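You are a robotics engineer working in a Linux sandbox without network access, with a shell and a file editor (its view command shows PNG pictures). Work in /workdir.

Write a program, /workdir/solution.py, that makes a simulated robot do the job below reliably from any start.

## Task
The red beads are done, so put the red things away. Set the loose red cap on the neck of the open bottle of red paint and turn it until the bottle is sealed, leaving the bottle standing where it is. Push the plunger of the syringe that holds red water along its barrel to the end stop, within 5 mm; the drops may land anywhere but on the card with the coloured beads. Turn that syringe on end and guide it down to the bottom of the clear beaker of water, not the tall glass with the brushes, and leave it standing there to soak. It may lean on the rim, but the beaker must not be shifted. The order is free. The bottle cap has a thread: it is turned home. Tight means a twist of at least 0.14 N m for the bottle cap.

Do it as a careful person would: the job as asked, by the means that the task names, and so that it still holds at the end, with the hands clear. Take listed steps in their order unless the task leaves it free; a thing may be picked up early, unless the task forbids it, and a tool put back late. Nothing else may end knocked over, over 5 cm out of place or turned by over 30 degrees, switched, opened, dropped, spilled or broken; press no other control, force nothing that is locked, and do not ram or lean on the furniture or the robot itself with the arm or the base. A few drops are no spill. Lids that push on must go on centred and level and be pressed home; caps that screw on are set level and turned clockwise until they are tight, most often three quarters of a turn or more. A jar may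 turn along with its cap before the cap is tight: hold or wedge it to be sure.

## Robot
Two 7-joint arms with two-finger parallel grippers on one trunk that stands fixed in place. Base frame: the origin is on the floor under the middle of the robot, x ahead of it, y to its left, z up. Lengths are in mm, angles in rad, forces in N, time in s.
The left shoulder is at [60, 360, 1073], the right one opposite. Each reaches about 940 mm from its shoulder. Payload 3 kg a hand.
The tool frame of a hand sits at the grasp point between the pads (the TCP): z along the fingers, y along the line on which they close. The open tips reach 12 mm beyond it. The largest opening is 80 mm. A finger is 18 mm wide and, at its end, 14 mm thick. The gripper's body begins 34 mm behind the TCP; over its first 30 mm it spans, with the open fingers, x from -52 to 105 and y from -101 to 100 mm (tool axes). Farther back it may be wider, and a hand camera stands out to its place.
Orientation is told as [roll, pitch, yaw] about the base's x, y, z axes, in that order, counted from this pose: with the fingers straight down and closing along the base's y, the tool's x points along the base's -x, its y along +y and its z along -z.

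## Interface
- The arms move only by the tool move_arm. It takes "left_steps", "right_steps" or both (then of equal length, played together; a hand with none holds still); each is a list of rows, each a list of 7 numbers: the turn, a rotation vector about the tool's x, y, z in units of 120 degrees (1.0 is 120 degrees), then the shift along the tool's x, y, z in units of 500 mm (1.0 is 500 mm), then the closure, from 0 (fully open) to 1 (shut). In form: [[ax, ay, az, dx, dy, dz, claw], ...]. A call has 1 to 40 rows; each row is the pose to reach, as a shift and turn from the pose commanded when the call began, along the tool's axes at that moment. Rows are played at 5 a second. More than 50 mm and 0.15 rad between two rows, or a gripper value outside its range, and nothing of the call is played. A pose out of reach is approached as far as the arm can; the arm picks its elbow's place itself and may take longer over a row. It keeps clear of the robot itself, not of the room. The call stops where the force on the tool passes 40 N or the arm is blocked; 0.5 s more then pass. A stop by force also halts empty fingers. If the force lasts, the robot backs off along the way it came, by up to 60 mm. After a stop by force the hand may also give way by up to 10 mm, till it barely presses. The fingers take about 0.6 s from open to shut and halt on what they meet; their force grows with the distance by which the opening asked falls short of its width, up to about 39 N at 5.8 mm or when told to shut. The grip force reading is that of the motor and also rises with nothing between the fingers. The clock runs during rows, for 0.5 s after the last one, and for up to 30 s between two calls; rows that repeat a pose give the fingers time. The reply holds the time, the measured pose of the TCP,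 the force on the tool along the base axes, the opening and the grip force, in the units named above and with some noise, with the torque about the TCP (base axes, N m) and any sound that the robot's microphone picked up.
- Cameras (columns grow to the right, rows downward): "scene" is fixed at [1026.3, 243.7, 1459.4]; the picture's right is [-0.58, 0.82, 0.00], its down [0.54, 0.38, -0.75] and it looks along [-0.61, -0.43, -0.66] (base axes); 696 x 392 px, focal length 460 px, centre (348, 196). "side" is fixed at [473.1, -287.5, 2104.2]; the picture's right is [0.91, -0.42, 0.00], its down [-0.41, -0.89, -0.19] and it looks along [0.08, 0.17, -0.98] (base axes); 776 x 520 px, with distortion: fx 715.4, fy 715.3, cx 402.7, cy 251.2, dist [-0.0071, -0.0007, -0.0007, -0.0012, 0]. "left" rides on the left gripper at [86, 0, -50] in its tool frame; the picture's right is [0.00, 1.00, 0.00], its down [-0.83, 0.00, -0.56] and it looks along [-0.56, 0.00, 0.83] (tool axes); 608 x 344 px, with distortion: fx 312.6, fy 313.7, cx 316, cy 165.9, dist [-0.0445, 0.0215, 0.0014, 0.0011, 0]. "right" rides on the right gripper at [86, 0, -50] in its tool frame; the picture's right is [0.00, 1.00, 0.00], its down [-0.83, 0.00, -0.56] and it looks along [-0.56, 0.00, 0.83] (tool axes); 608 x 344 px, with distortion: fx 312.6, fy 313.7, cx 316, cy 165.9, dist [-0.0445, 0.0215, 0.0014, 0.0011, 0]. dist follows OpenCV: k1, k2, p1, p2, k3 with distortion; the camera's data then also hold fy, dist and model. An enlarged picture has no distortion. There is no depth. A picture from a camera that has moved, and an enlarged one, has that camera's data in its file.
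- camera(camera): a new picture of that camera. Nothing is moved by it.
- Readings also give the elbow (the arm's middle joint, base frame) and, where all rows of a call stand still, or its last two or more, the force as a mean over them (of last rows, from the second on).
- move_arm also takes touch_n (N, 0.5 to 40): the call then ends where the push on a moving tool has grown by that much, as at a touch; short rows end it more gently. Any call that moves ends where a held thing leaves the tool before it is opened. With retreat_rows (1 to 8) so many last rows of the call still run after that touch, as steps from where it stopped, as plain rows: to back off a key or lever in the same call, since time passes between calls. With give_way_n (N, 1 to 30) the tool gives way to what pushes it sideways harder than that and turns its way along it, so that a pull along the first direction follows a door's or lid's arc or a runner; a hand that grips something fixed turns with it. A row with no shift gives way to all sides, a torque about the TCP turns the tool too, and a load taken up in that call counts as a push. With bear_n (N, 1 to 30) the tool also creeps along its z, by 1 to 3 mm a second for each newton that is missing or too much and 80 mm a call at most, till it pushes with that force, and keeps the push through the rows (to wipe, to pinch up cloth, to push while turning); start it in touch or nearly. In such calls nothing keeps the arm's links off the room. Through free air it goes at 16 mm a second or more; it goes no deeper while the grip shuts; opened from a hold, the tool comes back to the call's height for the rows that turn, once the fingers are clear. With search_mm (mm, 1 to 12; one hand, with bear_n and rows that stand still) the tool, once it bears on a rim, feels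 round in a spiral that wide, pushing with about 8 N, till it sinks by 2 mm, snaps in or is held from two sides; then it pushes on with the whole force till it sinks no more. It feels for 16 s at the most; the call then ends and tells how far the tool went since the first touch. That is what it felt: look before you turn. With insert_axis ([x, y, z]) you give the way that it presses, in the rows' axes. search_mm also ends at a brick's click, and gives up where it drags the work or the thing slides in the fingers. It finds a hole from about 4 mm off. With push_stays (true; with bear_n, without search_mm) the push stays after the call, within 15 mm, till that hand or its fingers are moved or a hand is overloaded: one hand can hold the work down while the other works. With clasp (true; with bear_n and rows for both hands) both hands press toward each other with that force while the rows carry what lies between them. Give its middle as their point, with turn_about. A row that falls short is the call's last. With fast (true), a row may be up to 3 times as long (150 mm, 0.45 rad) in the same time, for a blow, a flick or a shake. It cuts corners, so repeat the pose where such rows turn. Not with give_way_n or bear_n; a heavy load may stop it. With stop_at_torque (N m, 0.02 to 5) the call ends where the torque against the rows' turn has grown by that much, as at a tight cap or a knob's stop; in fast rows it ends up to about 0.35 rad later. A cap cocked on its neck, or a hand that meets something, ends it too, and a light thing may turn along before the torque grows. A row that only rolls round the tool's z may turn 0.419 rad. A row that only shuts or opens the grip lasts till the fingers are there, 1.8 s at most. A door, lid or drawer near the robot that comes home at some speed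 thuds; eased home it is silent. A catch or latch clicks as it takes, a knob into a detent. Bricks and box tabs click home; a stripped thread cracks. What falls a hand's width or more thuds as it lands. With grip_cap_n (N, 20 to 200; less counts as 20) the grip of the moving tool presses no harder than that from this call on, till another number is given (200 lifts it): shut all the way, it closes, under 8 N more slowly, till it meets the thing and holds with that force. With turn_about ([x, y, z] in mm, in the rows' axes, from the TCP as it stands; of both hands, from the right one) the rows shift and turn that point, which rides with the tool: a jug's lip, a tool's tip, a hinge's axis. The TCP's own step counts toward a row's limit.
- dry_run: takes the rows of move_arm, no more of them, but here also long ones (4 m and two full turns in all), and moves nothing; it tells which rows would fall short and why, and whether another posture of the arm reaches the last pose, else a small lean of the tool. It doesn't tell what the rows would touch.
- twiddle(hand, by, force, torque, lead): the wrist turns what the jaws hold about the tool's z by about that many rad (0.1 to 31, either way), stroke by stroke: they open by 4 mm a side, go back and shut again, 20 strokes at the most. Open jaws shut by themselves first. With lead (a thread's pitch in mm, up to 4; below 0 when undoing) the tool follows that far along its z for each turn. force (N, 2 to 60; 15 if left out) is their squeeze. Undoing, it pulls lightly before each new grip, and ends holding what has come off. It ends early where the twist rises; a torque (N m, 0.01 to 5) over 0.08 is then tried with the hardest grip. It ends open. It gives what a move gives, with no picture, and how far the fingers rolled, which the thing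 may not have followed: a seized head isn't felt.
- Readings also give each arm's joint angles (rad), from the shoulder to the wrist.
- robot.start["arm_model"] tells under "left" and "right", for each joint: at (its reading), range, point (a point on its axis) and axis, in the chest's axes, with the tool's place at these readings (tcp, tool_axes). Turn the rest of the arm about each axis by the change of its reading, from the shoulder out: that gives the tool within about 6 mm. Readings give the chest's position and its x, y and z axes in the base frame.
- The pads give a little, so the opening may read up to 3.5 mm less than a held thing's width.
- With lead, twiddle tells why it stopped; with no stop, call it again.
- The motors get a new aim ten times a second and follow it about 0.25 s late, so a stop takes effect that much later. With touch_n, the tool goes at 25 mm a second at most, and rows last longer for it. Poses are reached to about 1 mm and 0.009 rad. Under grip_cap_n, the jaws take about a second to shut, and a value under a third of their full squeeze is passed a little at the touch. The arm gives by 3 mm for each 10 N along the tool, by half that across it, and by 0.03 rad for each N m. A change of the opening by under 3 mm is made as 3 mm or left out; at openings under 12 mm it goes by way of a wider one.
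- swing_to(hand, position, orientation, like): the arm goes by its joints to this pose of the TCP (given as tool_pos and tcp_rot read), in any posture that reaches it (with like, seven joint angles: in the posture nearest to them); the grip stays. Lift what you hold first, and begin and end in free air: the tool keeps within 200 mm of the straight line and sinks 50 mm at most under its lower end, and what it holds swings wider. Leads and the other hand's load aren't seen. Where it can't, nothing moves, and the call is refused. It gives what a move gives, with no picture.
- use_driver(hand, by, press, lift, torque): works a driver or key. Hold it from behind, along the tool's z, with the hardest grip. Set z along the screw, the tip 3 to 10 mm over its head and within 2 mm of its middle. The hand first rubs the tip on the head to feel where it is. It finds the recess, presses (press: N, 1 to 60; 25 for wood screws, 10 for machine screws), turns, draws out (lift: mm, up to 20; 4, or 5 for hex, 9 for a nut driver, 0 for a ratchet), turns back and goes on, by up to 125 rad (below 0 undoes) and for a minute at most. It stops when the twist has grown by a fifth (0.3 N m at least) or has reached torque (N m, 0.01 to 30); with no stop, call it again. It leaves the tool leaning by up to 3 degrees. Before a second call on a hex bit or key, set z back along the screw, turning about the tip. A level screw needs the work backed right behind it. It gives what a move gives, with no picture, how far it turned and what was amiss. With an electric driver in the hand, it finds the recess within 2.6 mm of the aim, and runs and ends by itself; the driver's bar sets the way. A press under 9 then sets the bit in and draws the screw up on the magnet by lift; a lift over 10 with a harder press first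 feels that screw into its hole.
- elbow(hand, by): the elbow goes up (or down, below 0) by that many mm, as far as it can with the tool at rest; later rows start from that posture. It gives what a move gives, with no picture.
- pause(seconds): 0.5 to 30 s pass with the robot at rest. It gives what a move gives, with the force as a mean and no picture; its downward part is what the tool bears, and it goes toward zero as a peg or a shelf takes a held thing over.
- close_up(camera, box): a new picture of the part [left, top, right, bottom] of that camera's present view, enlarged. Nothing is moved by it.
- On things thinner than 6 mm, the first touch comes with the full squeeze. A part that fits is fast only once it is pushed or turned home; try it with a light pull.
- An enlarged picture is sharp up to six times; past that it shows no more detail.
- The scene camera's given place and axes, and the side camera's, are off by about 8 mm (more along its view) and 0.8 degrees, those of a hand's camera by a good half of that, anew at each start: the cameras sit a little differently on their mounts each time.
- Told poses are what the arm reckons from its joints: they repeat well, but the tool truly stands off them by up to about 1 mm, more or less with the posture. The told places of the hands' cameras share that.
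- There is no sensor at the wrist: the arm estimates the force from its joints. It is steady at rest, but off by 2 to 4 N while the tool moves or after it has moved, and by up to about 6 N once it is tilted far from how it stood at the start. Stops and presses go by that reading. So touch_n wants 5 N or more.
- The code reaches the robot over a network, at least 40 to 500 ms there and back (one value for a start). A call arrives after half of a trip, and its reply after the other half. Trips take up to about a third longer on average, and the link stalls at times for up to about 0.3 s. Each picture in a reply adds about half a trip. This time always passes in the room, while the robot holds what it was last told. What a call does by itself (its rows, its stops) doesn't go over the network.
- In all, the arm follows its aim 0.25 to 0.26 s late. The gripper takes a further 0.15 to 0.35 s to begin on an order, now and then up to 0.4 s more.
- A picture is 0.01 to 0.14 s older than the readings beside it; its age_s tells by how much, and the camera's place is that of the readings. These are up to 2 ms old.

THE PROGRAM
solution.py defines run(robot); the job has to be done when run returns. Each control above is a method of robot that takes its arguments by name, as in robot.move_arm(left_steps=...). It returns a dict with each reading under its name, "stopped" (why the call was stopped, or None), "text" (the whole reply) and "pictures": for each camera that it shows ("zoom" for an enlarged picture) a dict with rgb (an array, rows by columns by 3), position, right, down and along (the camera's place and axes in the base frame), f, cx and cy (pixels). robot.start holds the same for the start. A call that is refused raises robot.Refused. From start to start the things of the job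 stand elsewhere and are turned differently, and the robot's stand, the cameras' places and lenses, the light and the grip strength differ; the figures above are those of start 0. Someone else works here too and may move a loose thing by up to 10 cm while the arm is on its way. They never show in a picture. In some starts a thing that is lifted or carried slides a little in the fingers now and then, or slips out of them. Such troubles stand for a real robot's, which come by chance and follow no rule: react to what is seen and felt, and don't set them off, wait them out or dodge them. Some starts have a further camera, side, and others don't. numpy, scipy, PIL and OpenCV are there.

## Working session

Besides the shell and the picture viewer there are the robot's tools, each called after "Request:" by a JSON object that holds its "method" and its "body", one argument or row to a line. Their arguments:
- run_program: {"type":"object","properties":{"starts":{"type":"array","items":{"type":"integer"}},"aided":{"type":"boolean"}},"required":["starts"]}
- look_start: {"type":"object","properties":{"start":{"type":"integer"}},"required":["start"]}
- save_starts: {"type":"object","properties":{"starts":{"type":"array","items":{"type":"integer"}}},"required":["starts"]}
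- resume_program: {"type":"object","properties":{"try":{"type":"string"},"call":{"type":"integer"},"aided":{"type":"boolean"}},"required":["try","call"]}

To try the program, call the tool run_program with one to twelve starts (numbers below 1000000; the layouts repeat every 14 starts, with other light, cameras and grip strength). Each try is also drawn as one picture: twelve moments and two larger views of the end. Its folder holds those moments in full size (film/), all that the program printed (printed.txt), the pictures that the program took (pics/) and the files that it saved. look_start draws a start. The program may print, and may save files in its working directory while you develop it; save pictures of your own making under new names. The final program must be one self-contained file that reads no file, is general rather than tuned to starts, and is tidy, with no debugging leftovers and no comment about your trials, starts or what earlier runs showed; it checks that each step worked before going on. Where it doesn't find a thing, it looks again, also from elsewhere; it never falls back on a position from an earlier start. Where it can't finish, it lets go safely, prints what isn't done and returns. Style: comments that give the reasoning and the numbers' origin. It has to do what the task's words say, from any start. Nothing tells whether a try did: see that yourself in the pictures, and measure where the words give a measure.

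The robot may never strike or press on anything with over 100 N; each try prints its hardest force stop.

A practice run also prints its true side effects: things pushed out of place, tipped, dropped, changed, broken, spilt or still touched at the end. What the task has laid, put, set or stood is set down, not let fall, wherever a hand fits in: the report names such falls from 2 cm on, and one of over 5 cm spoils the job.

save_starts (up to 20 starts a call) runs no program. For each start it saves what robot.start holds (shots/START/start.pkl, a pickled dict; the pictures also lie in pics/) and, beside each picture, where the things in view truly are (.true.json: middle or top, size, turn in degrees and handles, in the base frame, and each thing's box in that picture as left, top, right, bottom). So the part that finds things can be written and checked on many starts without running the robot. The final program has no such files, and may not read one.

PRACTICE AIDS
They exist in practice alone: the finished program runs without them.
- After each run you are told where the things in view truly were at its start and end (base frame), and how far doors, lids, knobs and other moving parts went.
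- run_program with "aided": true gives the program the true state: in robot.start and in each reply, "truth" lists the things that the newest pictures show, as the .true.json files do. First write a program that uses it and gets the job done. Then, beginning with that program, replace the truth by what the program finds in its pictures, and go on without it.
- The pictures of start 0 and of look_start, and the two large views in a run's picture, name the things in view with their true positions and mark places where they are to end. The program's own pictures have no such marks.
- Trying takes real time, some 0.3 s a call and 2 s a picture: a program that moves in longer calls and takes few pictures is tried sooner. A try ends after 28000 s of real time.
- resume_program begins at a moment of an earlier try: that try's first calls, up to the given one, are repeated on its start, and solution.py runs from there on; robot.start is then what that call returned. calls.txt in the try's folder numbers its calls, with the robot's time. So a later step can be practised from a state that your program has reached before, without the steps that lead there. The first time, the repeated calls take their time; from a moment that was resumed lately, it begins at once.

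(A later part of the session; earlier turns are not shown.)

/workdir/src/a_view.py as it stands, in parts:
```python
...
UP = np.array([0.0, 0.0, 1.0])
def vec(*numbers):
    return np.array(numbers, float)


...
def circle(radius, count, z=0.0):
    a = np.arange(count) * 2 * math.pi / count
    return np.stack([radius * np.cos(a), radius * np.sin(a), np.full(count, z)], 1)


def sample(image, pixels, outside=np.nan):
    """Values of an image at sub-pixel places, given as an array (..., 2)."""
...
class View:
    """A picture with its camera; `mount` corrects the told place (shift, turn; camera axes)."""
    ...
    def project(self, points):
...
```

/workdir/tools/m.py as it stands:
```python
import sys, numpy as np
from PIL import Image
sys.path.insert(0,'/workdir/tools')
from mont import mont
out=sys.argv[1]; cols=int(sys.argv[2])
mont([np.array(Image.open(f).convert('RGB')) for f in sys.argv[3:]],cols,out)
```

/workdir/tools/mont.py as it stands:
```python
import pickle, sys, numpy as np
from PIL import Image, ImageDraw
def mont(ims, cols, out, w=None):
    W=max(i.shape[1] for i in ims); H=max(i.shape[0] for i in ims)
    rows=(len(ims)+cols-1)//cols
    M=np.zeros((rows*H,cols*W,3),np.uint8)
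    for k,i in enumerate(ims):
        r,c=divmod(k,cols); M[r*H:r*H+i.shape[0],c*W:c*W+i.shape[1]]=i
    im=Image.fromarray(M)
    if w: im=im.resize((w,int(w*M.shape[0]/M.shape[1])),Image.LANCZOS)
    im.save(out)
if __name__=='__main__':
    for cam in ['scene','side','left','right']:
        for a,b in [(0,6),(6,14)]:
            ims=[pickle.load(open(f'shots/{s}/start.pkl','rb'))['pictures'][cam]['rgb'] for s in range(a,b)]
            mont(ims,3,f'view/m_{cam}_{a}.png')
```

View /workdir/view/a.png

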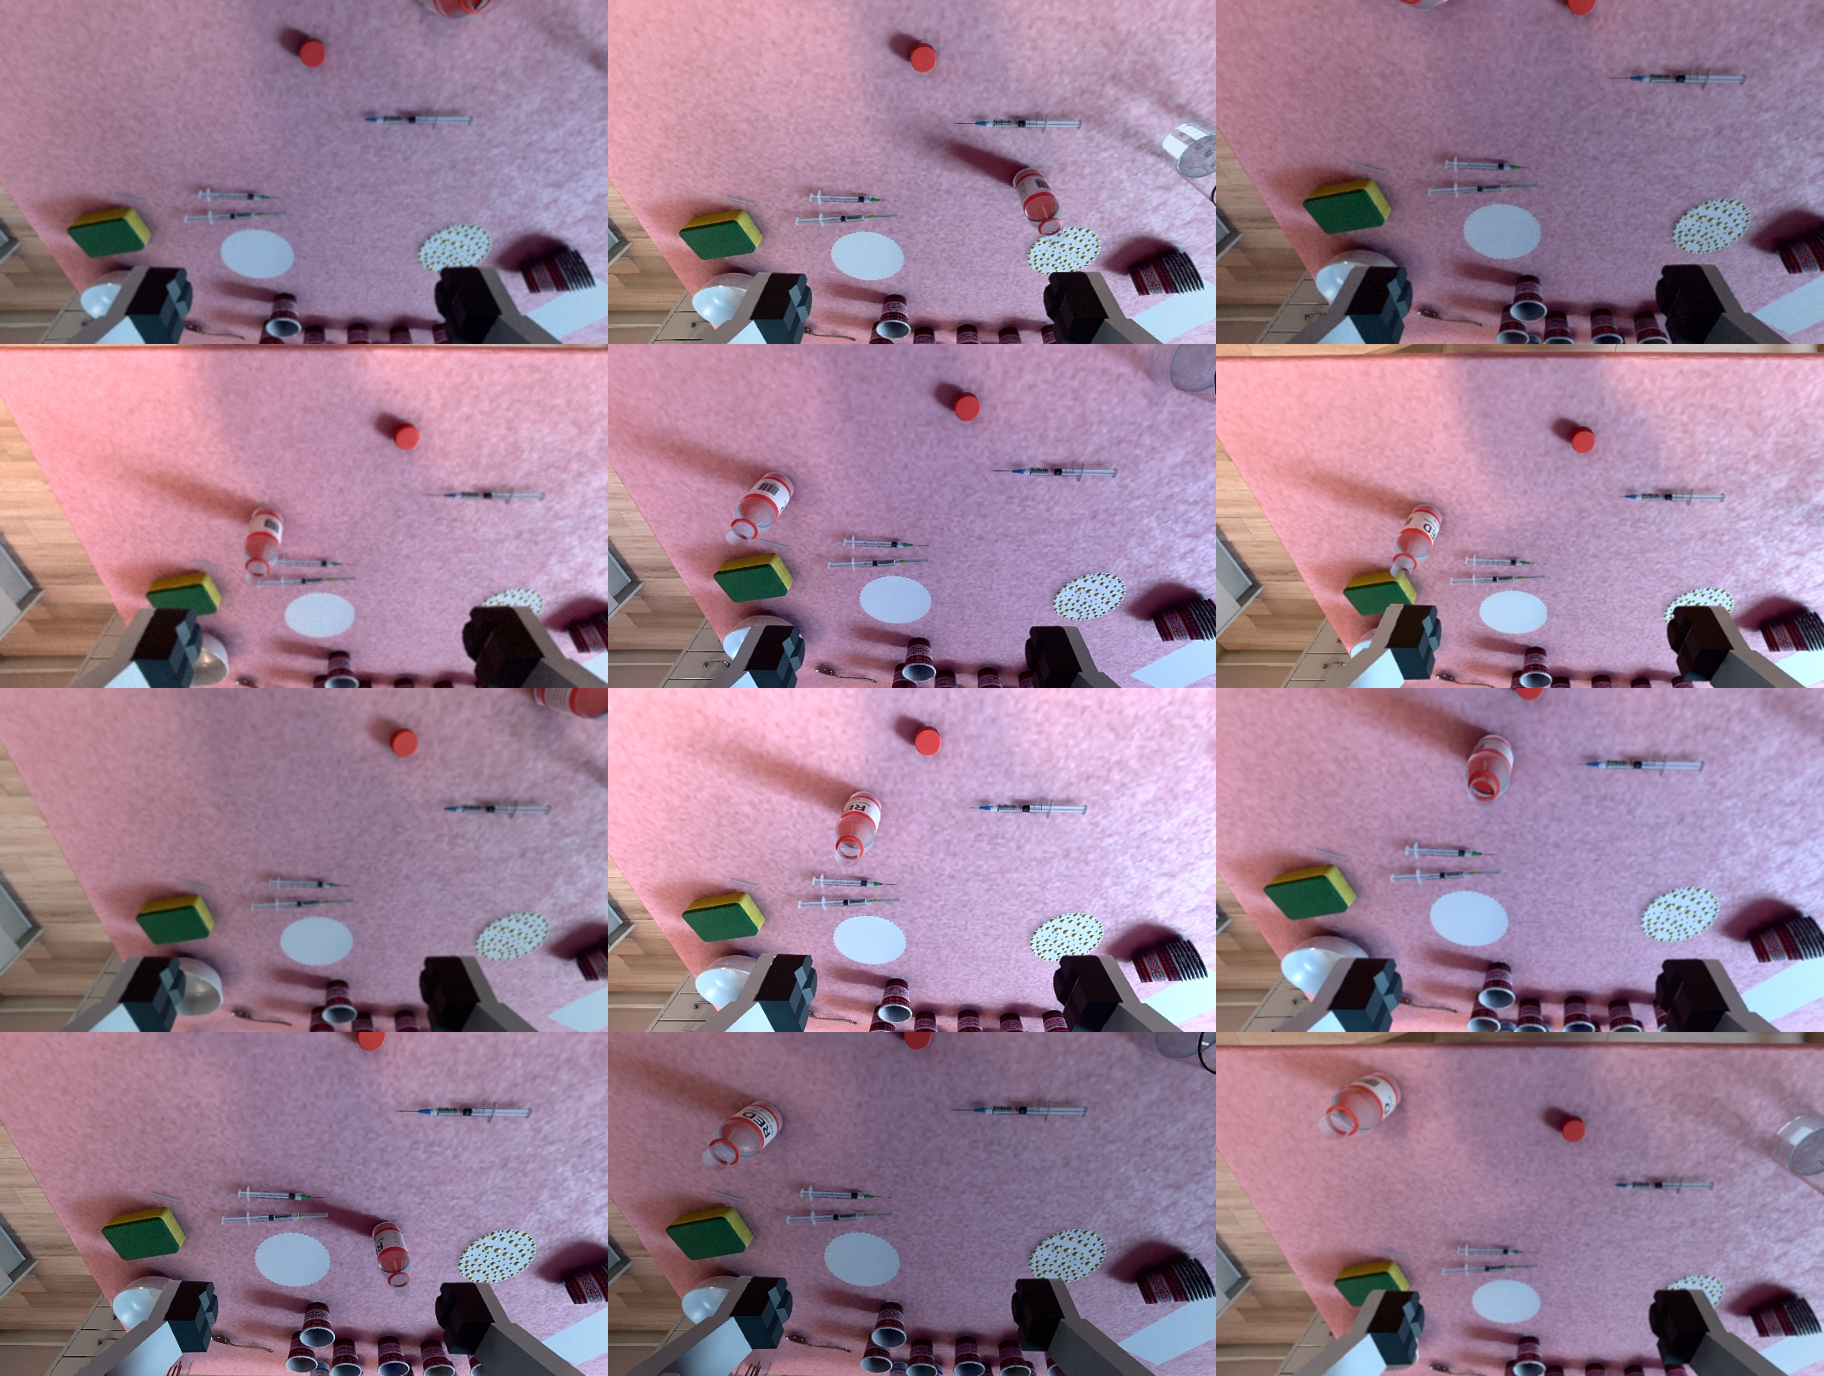

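View /workdir/view/b.png

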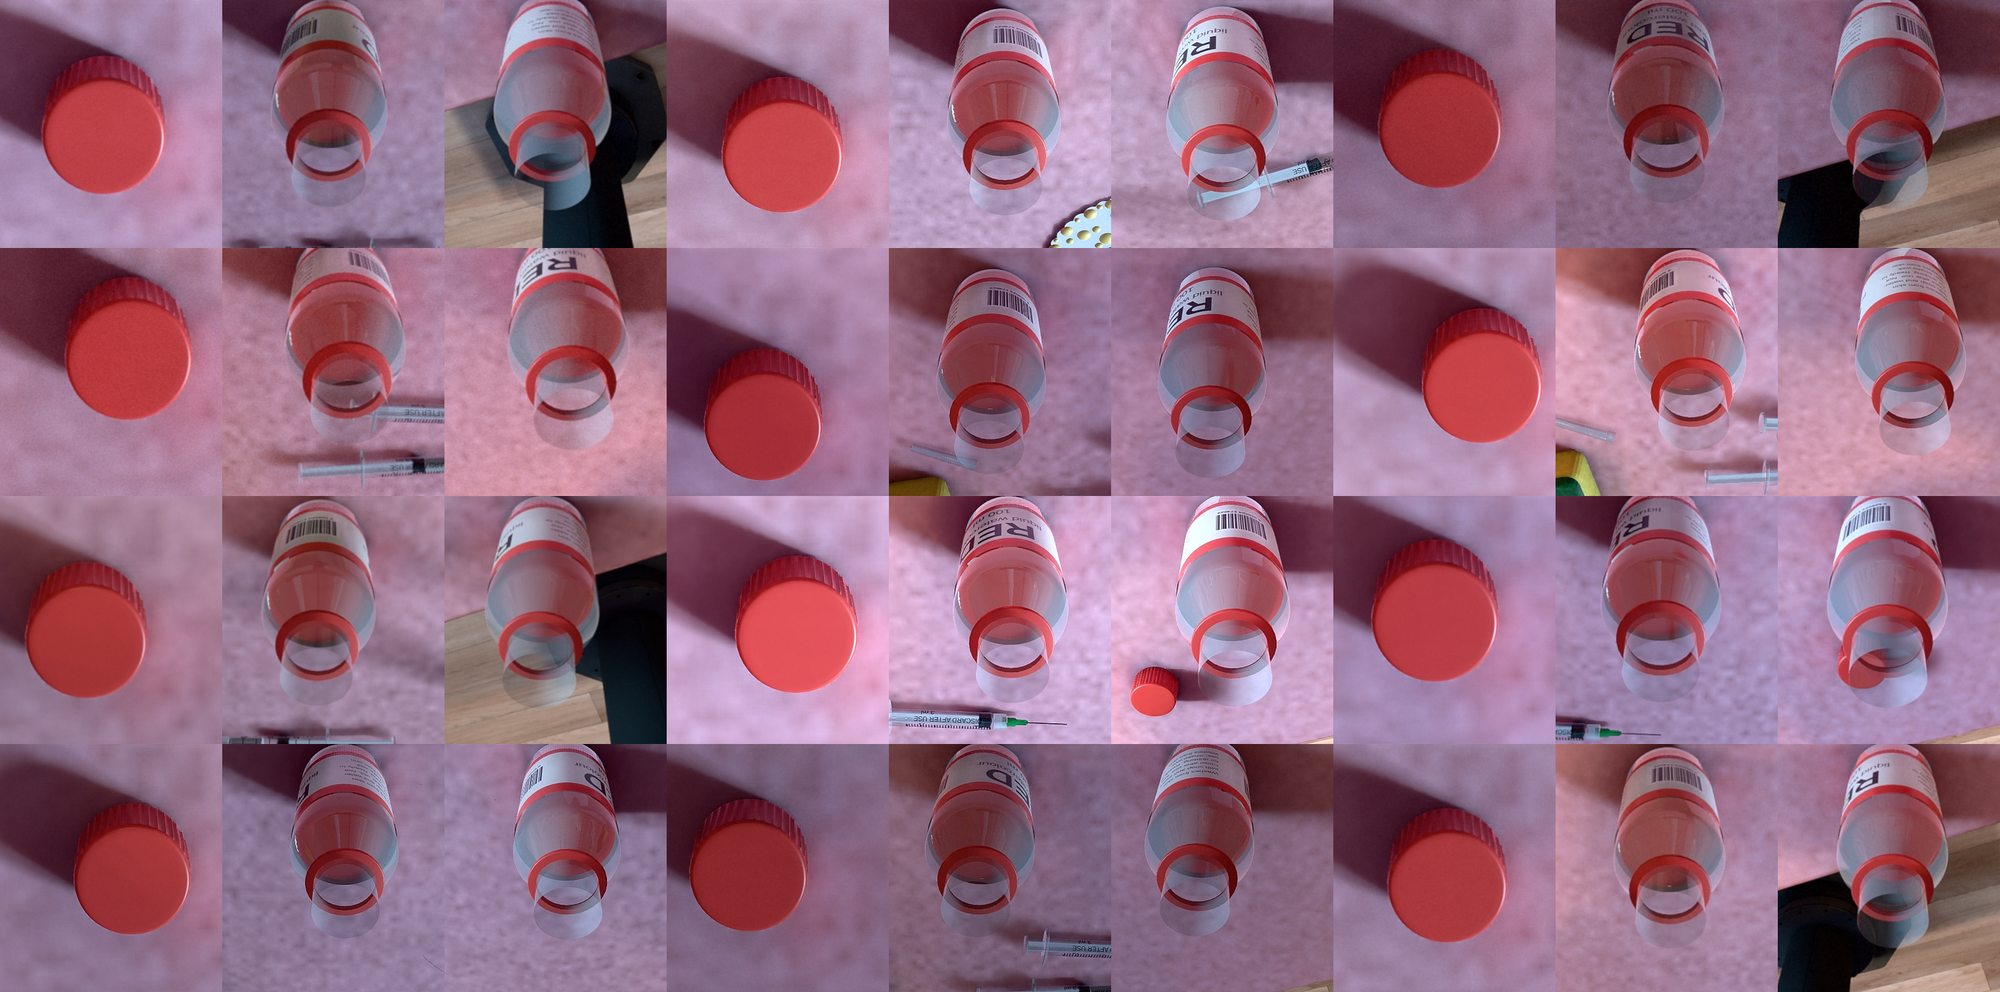

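```bash
cd /workdir && cat > dev/t_feat.py <<'E'
import pickle,sys
sys.path.insert(0,'tools')
from mont import mont
exec(open('src/a_view.py').read())
cal=pickle.load(open('dev/cal.pkl','rb'))
ims=[]
for k,i in [(6,5),(12,5),(9,5),(0,13),(6,14),(2,14)]:
    S=pickle.load(open(f'runs/010_start{k}/shots.pkl','rb'))
    rgb=S[i]['pic']['rgb'].astype(np.float32); R,G,B=[rgb[...,c] for c in range(3)]
    red=(R-np.maximum(G,B))/(R+20)
    red2=(R-(G+B)/2)/(R+20)
    g=lambda m,a,b: cv2.applyColorMap(np.clip((m-a)/(b-a)*255,0,255).astype(np.uint8),cv2.COLORMAP_TURBO)[...,::-1]
    pink=(R-G)/(R+G+20)
    ims+=[rgb.astype(np.uint8),g(red,0,0.7),g(pink,-0.15,0.35)]
mont(ims,3,'view/a.png')
E
python3 dev/t_feat.py
```

```text
(no output)
```

View /workdir/view/a.png

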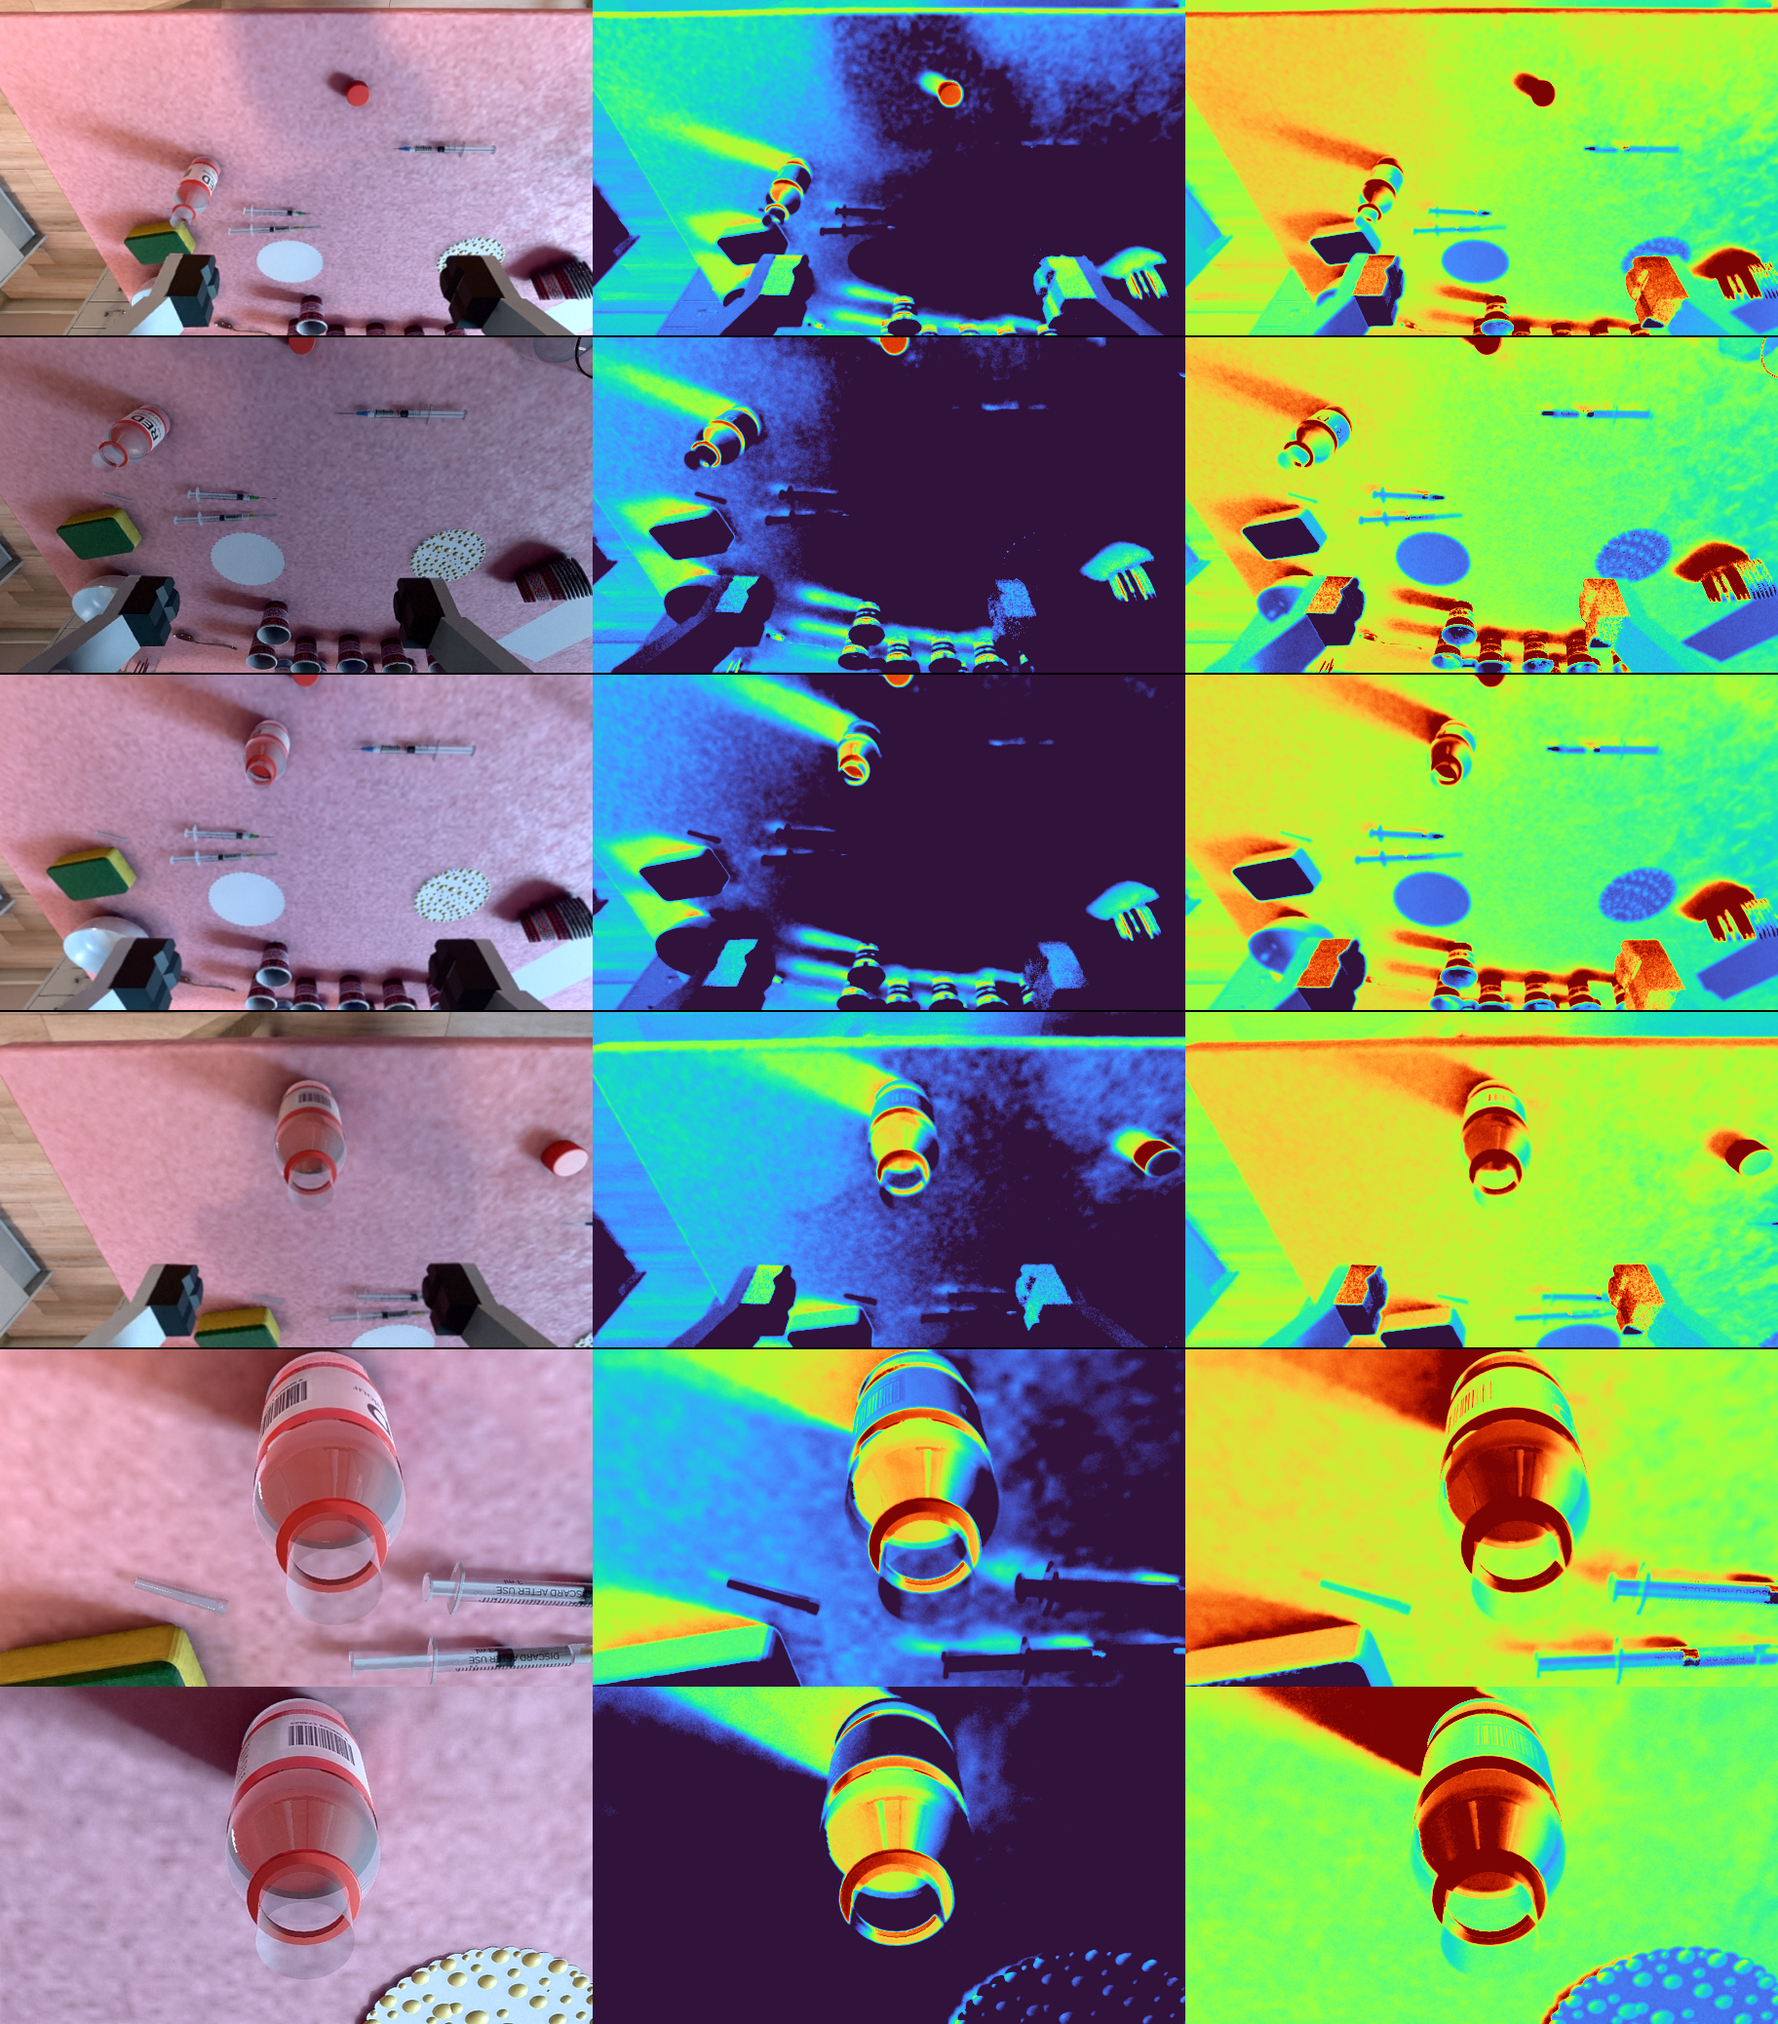

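```bash
cd /workdir && cat > dev/t_prof.py <<'E'
import pickle,sys
sys.path.insert(0,'tools')
from mont import mont
exec(open('src/a_view.py').read())
cal=pickle.load(open('dev/cal.pkl','rb'))
g=lambda m,a,b: cv2.applyColorMap(np.clip((np.nan_to_num(m)-a)/(b-a)*255,0,255).astype(np.uint8),cv2.COLORMAP_TURBO)[...,::-1]
def redness(rgb): return (rgb[...,0]-rgb[...,1:].max(-1))/(rgb[...,0]+20)
acc=[];prof=[];orth=[]
r=np.arange(6,20,0.1); z=np.arange(86,104,0.1); a=np.arange(72)*np.pi/36
for k in [0,1,2,3,4,5,6,7,8,9,10,12]:
    S=pickle.load(open(f'runs/010_start{k}/shots.pkl','rb')); p=cal[k,'right']
    for s in S:
        if s['tag']!='bottlez': continue
        v=View(s['pic'],p[:6]); b=np.array(s['truth']['bottle of red watercolour']['centre']); b[2]=p[6]
        d=v.position-b; az=math.atan2(d[1],d[0]); red=redness(v.rgb)
        Z,Rr,A=np.meshgrid(z,r,a+az,indexing='ij')
        P=b+np.stack([Rr*np.cos(A),Rr*np.sin(A),Z],-1)
        acc.append(sample(red,v.project(P)))
        zz=np.arange(0,90,1.0); Z,A=np.meshgrid(zz,az+np.linspace(-0.9,0.9,19),indexing='ij')
        prof.append(np.nanmedian(sample(red,v.project(b+np.stack([21*np.cos(A),21*np.sin(A),Z],-1))),1))
        U,W=np.meshgrid(np.arange(-22,22,.15),np.arange(-22,22,.15),indexing='ij')
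        e=vec(math.cos(az),math.sin(az),0); f=np.cross(UP,e)
        o=np.nan_to_num(sample(v.rgb,v.project(b+U[...,None]*e+W[...,None]*f+95*UP))).astype(np.uint8).copy()
        for rad in(14,11): cv2.circle(o,(147,147),int(rad/.15),(0,255,0),1)
        orth.append(o)
m=np.nanmean(acc,0)
q=np.percentile(m,10,axis=2); i,j=np.unravel_index(q.argmax(),q.shape); print('collar z,r',z[i],r[j],q[i,j])
print(np.round(np.nanmean(prof,0),2).tolist())
mont(orth,6,'view/a.png'); mont([cv2.resize(g(q[::-1],0,.6),None,fx=3,fy=3)],1,'view/b.png')
E
python3 dev/t_prof.py 2>/dev/null
```

```text
collar z,r 90.09999999999977 13.099999999999975 0.22710855
[0.17000000178813934, 0.14000000059604645, 0.10999999940395355, 0.05999999865889549, 0.029999999329447746, 0.019999999552965164, 0.029999999329447746, 0.05000000074505806, 0.07000000029802322, 0.10000000149011612, 0.11999999731779099, 0.14000000059604645, 0.1599999964237213, 0.1899999976158142, 0.2199999988079071, 0.27000001072883606, 0.3100000023841858, 0.33000001311302185, 0.3199999928474426, 0.25999999046325684, 0.18000000715255737, 0.10999999940395355, 0.05999999865889549, 0.019999999552965164, 0.009999999776482582, 0.0, -0.0, -0.0, -0.0, 0.0, 0.0, 0.0, 0.0, 0.0, 0.0, -0.0, 0.0, 0.0, 0.0, -0.0, -0.0, -0.0, -0.0, -0.0, -0.0, -0.009999999776482582, -0.0, -0.0, 0.0, -0.0, 0.0, 0.009999999776482582, 0.029999999329447746, 0.07999999821186066, 0.18000000715255737, 0.33000001311302185, 0.46000000834465027, 0.5299999713897705, 0.550000011920929, 0.550000011920929, 0.550000011920929, 0.5299999713897705, 0.4699999988079071, 0.4000000059604645, 0.33000001311302185, 0.28999999165534973, 0.2800000011920929, 0.2800000011920929, 0.2800000011920929, 0.2800000011920929, 0.2800000011920929, 0.2800000011920929, 0.28999999165534973, 0.28999999165534973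, 0.30000001192092896, 0.30000001192092896, 0.30000001192092896, 0.30000001192092896, 0.30000001192092896, 0.28999999165534973, 0.28999999165534973, 0.2800000011920929, 0.2800000011920929, 0.27000001072883606, 0.27000001072883606, 0.27000001072883606, 0.25999999046325684, 0.25, 0.23999999463558197, 0.23999999463558197]
```

View /workdir/view/a.png

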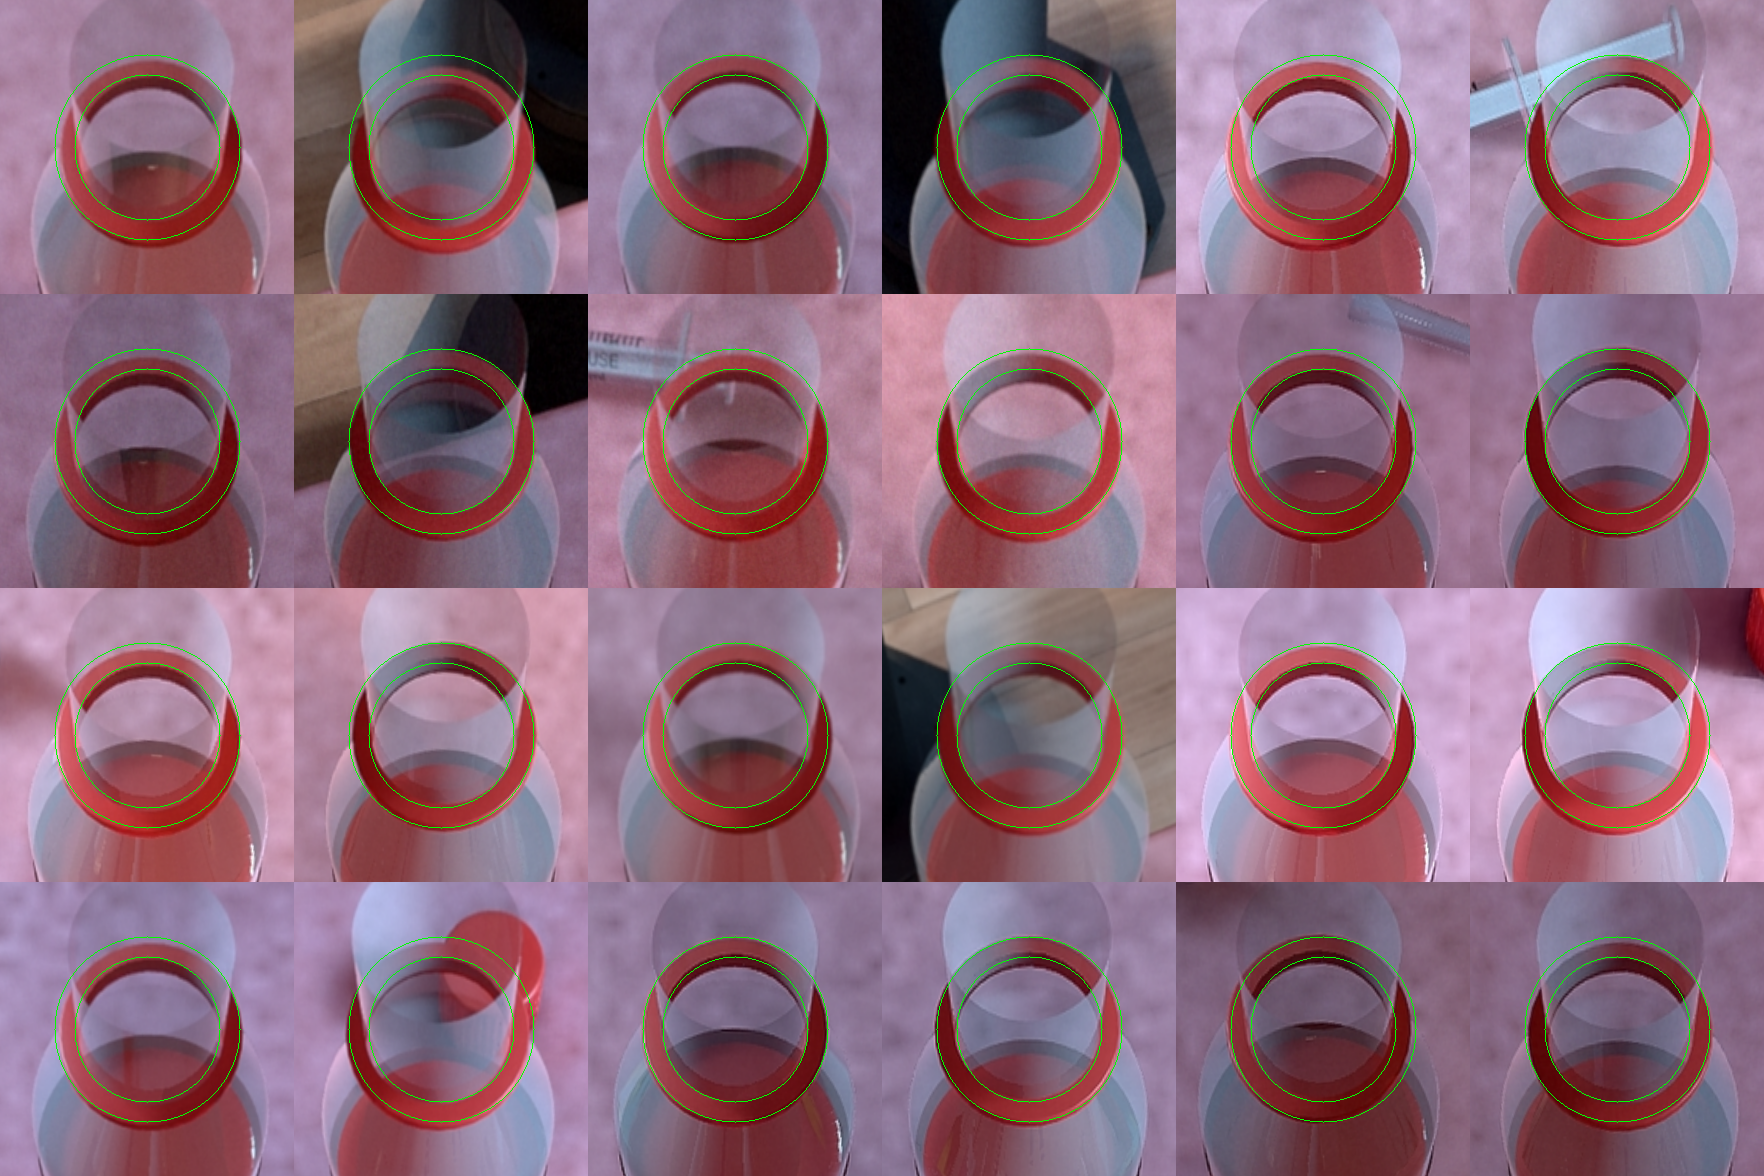

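```bash
cd /workdir && ls runs/003_start0/pics/*.png | tr '\n' ' ' | sed 's#runs/003_start0/pics/##g'; echo; ls runs/009_start0/pics/*.png | tr '\n' ' '| sed 's#runs/009_start0/pics/##g'; python3 tools/m.py view/a.png 3 $(ls runs/009_start0/pics/*_right.png runs/009_start0/pics/*_left.png | grep -v 000_ | head -12) $(ls runs/003_start0/pics/*_right.png | grep -v 000_ | head -6)
```

```text
000_left.png 000_right.png 000_scene.png 000_side.png 008_right.png 011_right.png 018_right.png 020_right.png 023_right.png 025_right.png 027_right.png 030_right.png 032_right.png 034_right.png 038_right.png 039_right.png 040_zoom.png 
000_left.png 000_right.png 000_scene.png 000_side.png 009_right.png 014_right.png 016_left.png 018_left.png 019_scene.png 034_left.png 035_scene.png 037_left.png 040_left.png 043_left.png 044_scene.png 046_left.png 050_left.png 052_left.png 054_left.png 057_left.png 059_left.png 061_left.png 064_left.png 066_left.png 067_zoom.png 
```

View /workdir/view/a.png

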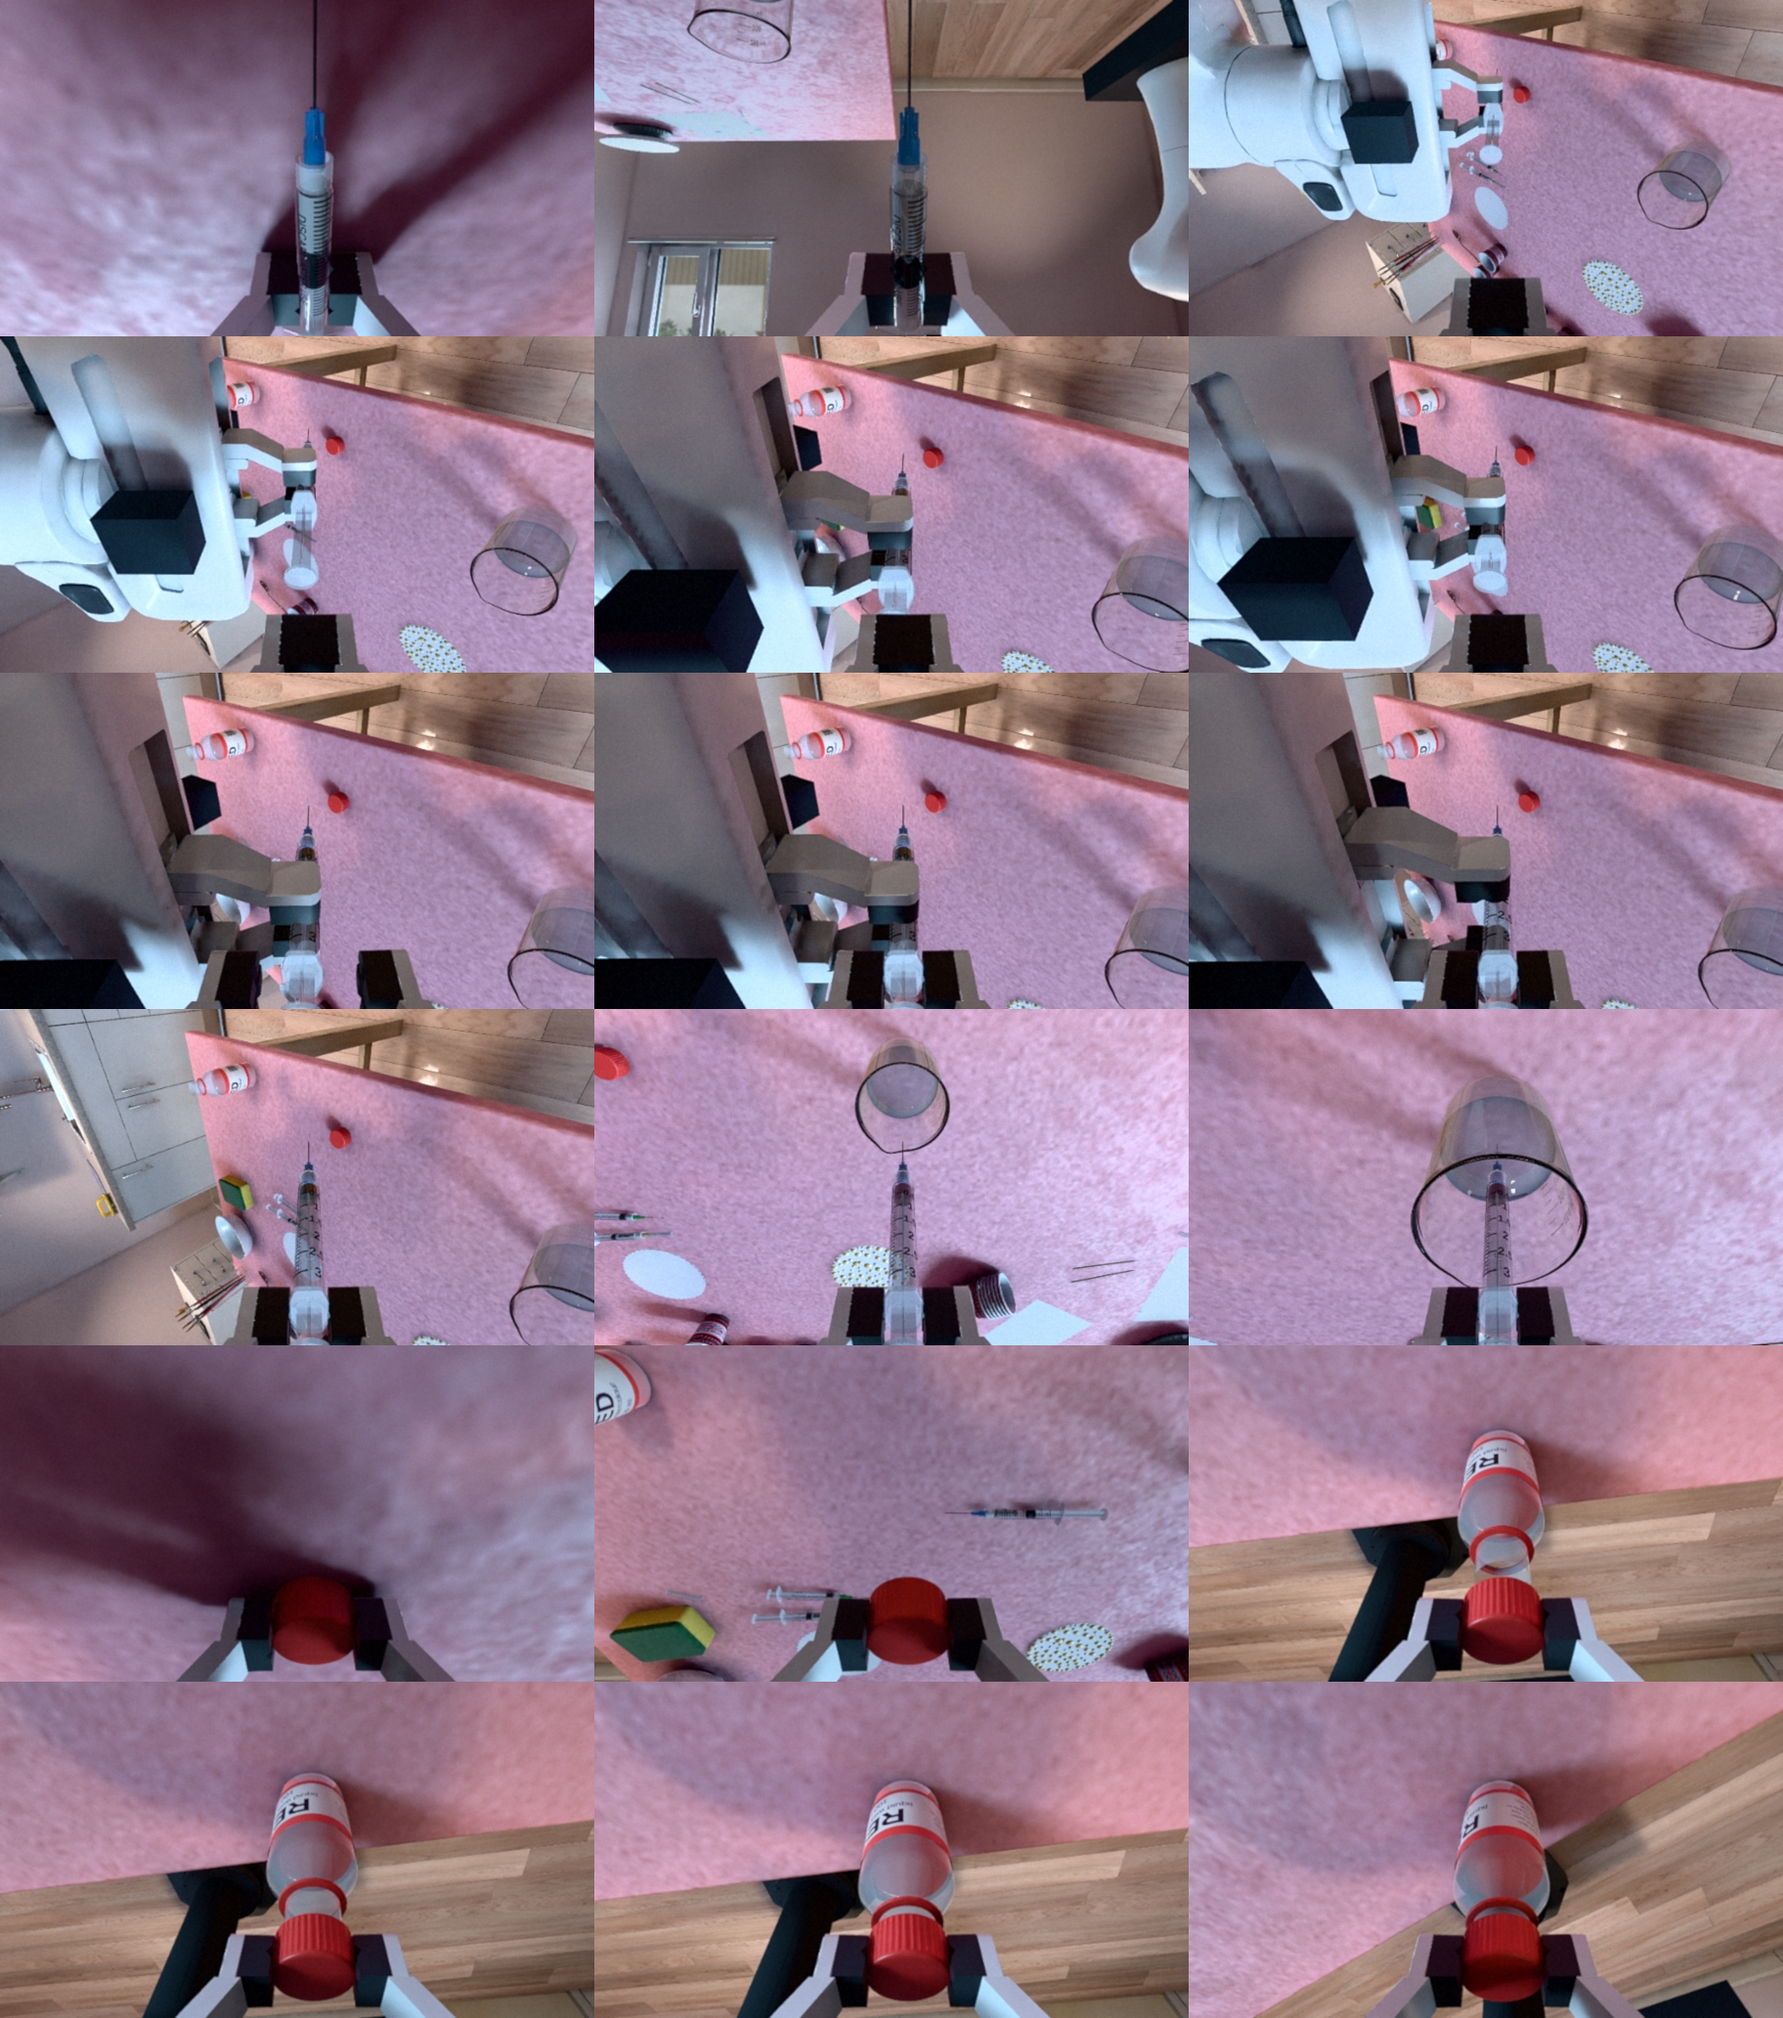

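```bash
cd /workdir && python3 - <<'E'
import json,glob
for k in (0,4,5,9):
    seen={}
    for f in glob.glob(f'shots/{k}/pics/*.true.json'):
        d=json.load(open(f)); d=d if isinstance(d,list) else d.get('things',d)
        for t in d: seen[t['name']]=t
    if k==0:
        for n,t in seen.items():
            if 'centre' in t and t['centre'][2]>700 and t['centre'][0]<1150: print(n,t['centre'],t.get('size'),t.get('foot_top_z',t.get('top_z')))
import pickle
for k in range(0,20,2):
    s=pickle.load(open(f'shots/{k}/start.pkl','rb')); print(k,s['left_tool_pos'],s['left_tcp_rot'],s['right_tool_pos'],s['right_tcp_rot'],s['chest position'],s['right_grip_width'])
print([ (k,v) for k,v in s.items() if 'allow' in k])
E
grep -h "allow" runs/009_start0/*.txt | head -3
```

```text
bottle of red watercolour [626.0, -417.0, 815.0] [42.0, 42.0, 110.0] [760.0, 870.0]
blue-hub syringe plunger [750.0, -44.0, 767.0] None None
blue-hub syringe [750.0, -106.0, 765.0] [24.0, 13.0, 112.0] [758.0, 773.0]
lab beaker [688.0, 85.0, 807.0] [75.0, 71.0, 95.0] [760.0, 855.0]
bottle cap [670.0, -200.0, 768.0] [28.0, 28.0, 16.0] [760.0, 776.0]
0 [333.4, 38.4, 1167.5] [0.0, 0.0, 0.0] [477.3, -340.9, 1132.9] [-0.002, -0.002, 0.0] [0.1, 0.1, 1073.1] 80.0
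2 [610.7, 129.0, 1125.1] [0.0, 0.0, 0.0] [468.6, -243.1, 1072.9] [0.0, 0.0, 0.002] [-0.2, 0.0, 1073.0] 80.0
4 [588.5, 247.8, 1099.6] [0.0, 0.0, 0.0] [484.8, -197.1, 1074.0] [0.0, 0.002, 0.0] [0.1, 0.1, 1073.0] 79.9
6 [599.1, 107.0, 1104.0] [0.0, 0.0, 0.0] [590.1, -349.3, 1130.1] [0.0, 0.001, 0.001] [-0.1, 0.1, 1073.0] 80.0
8 [667.5, 104.6, 1083.2] [0.0, 0.0, 0.004] [566.1, -350.4, 1157.2] [0.0, 0.0, 0.0] [-0.0, -0.0, 1072.9] 80.0
10 [506.6, 233.8, 1144.7] [0.0, 0.001, 0.0] [614.6, -262.2, 1115.0] [0.0, 0.0, 0.0] [-0.1, -0.1, 1073.0] 79.9
12 [591.9, 6.9, 1148.8] [0.0, 0.0, 0.0] [520.1, -412.6, 1171.4] [0.002, -0.002, 0.0] [-0.1, 0.1, 1073.2] 79.9
14 [408.3, 40.2, 1068.8] [0.0, 0.0, 0.0] [582.9, -336.7, 1172.8] [-0.002, 0.0, 0.0] [0.1, 0.1, 1072.8] 80.1
16 [541.7, 158.0, 1133.1] [0.0, 0.0, 0.0] [557.6, -286.7, 1119.9] [0.0, 0.0, 0.0] [0.0, -0.1, 1073.1] 79.9
18 [623.1, 157.3, 1148.1] [0.0, 0.0, -0.002] [537.5, -259.5, 1171.6] [0.0, 0.0, 0.0] [-0.1, 0.0, 1073.1] 80.1
[]
```

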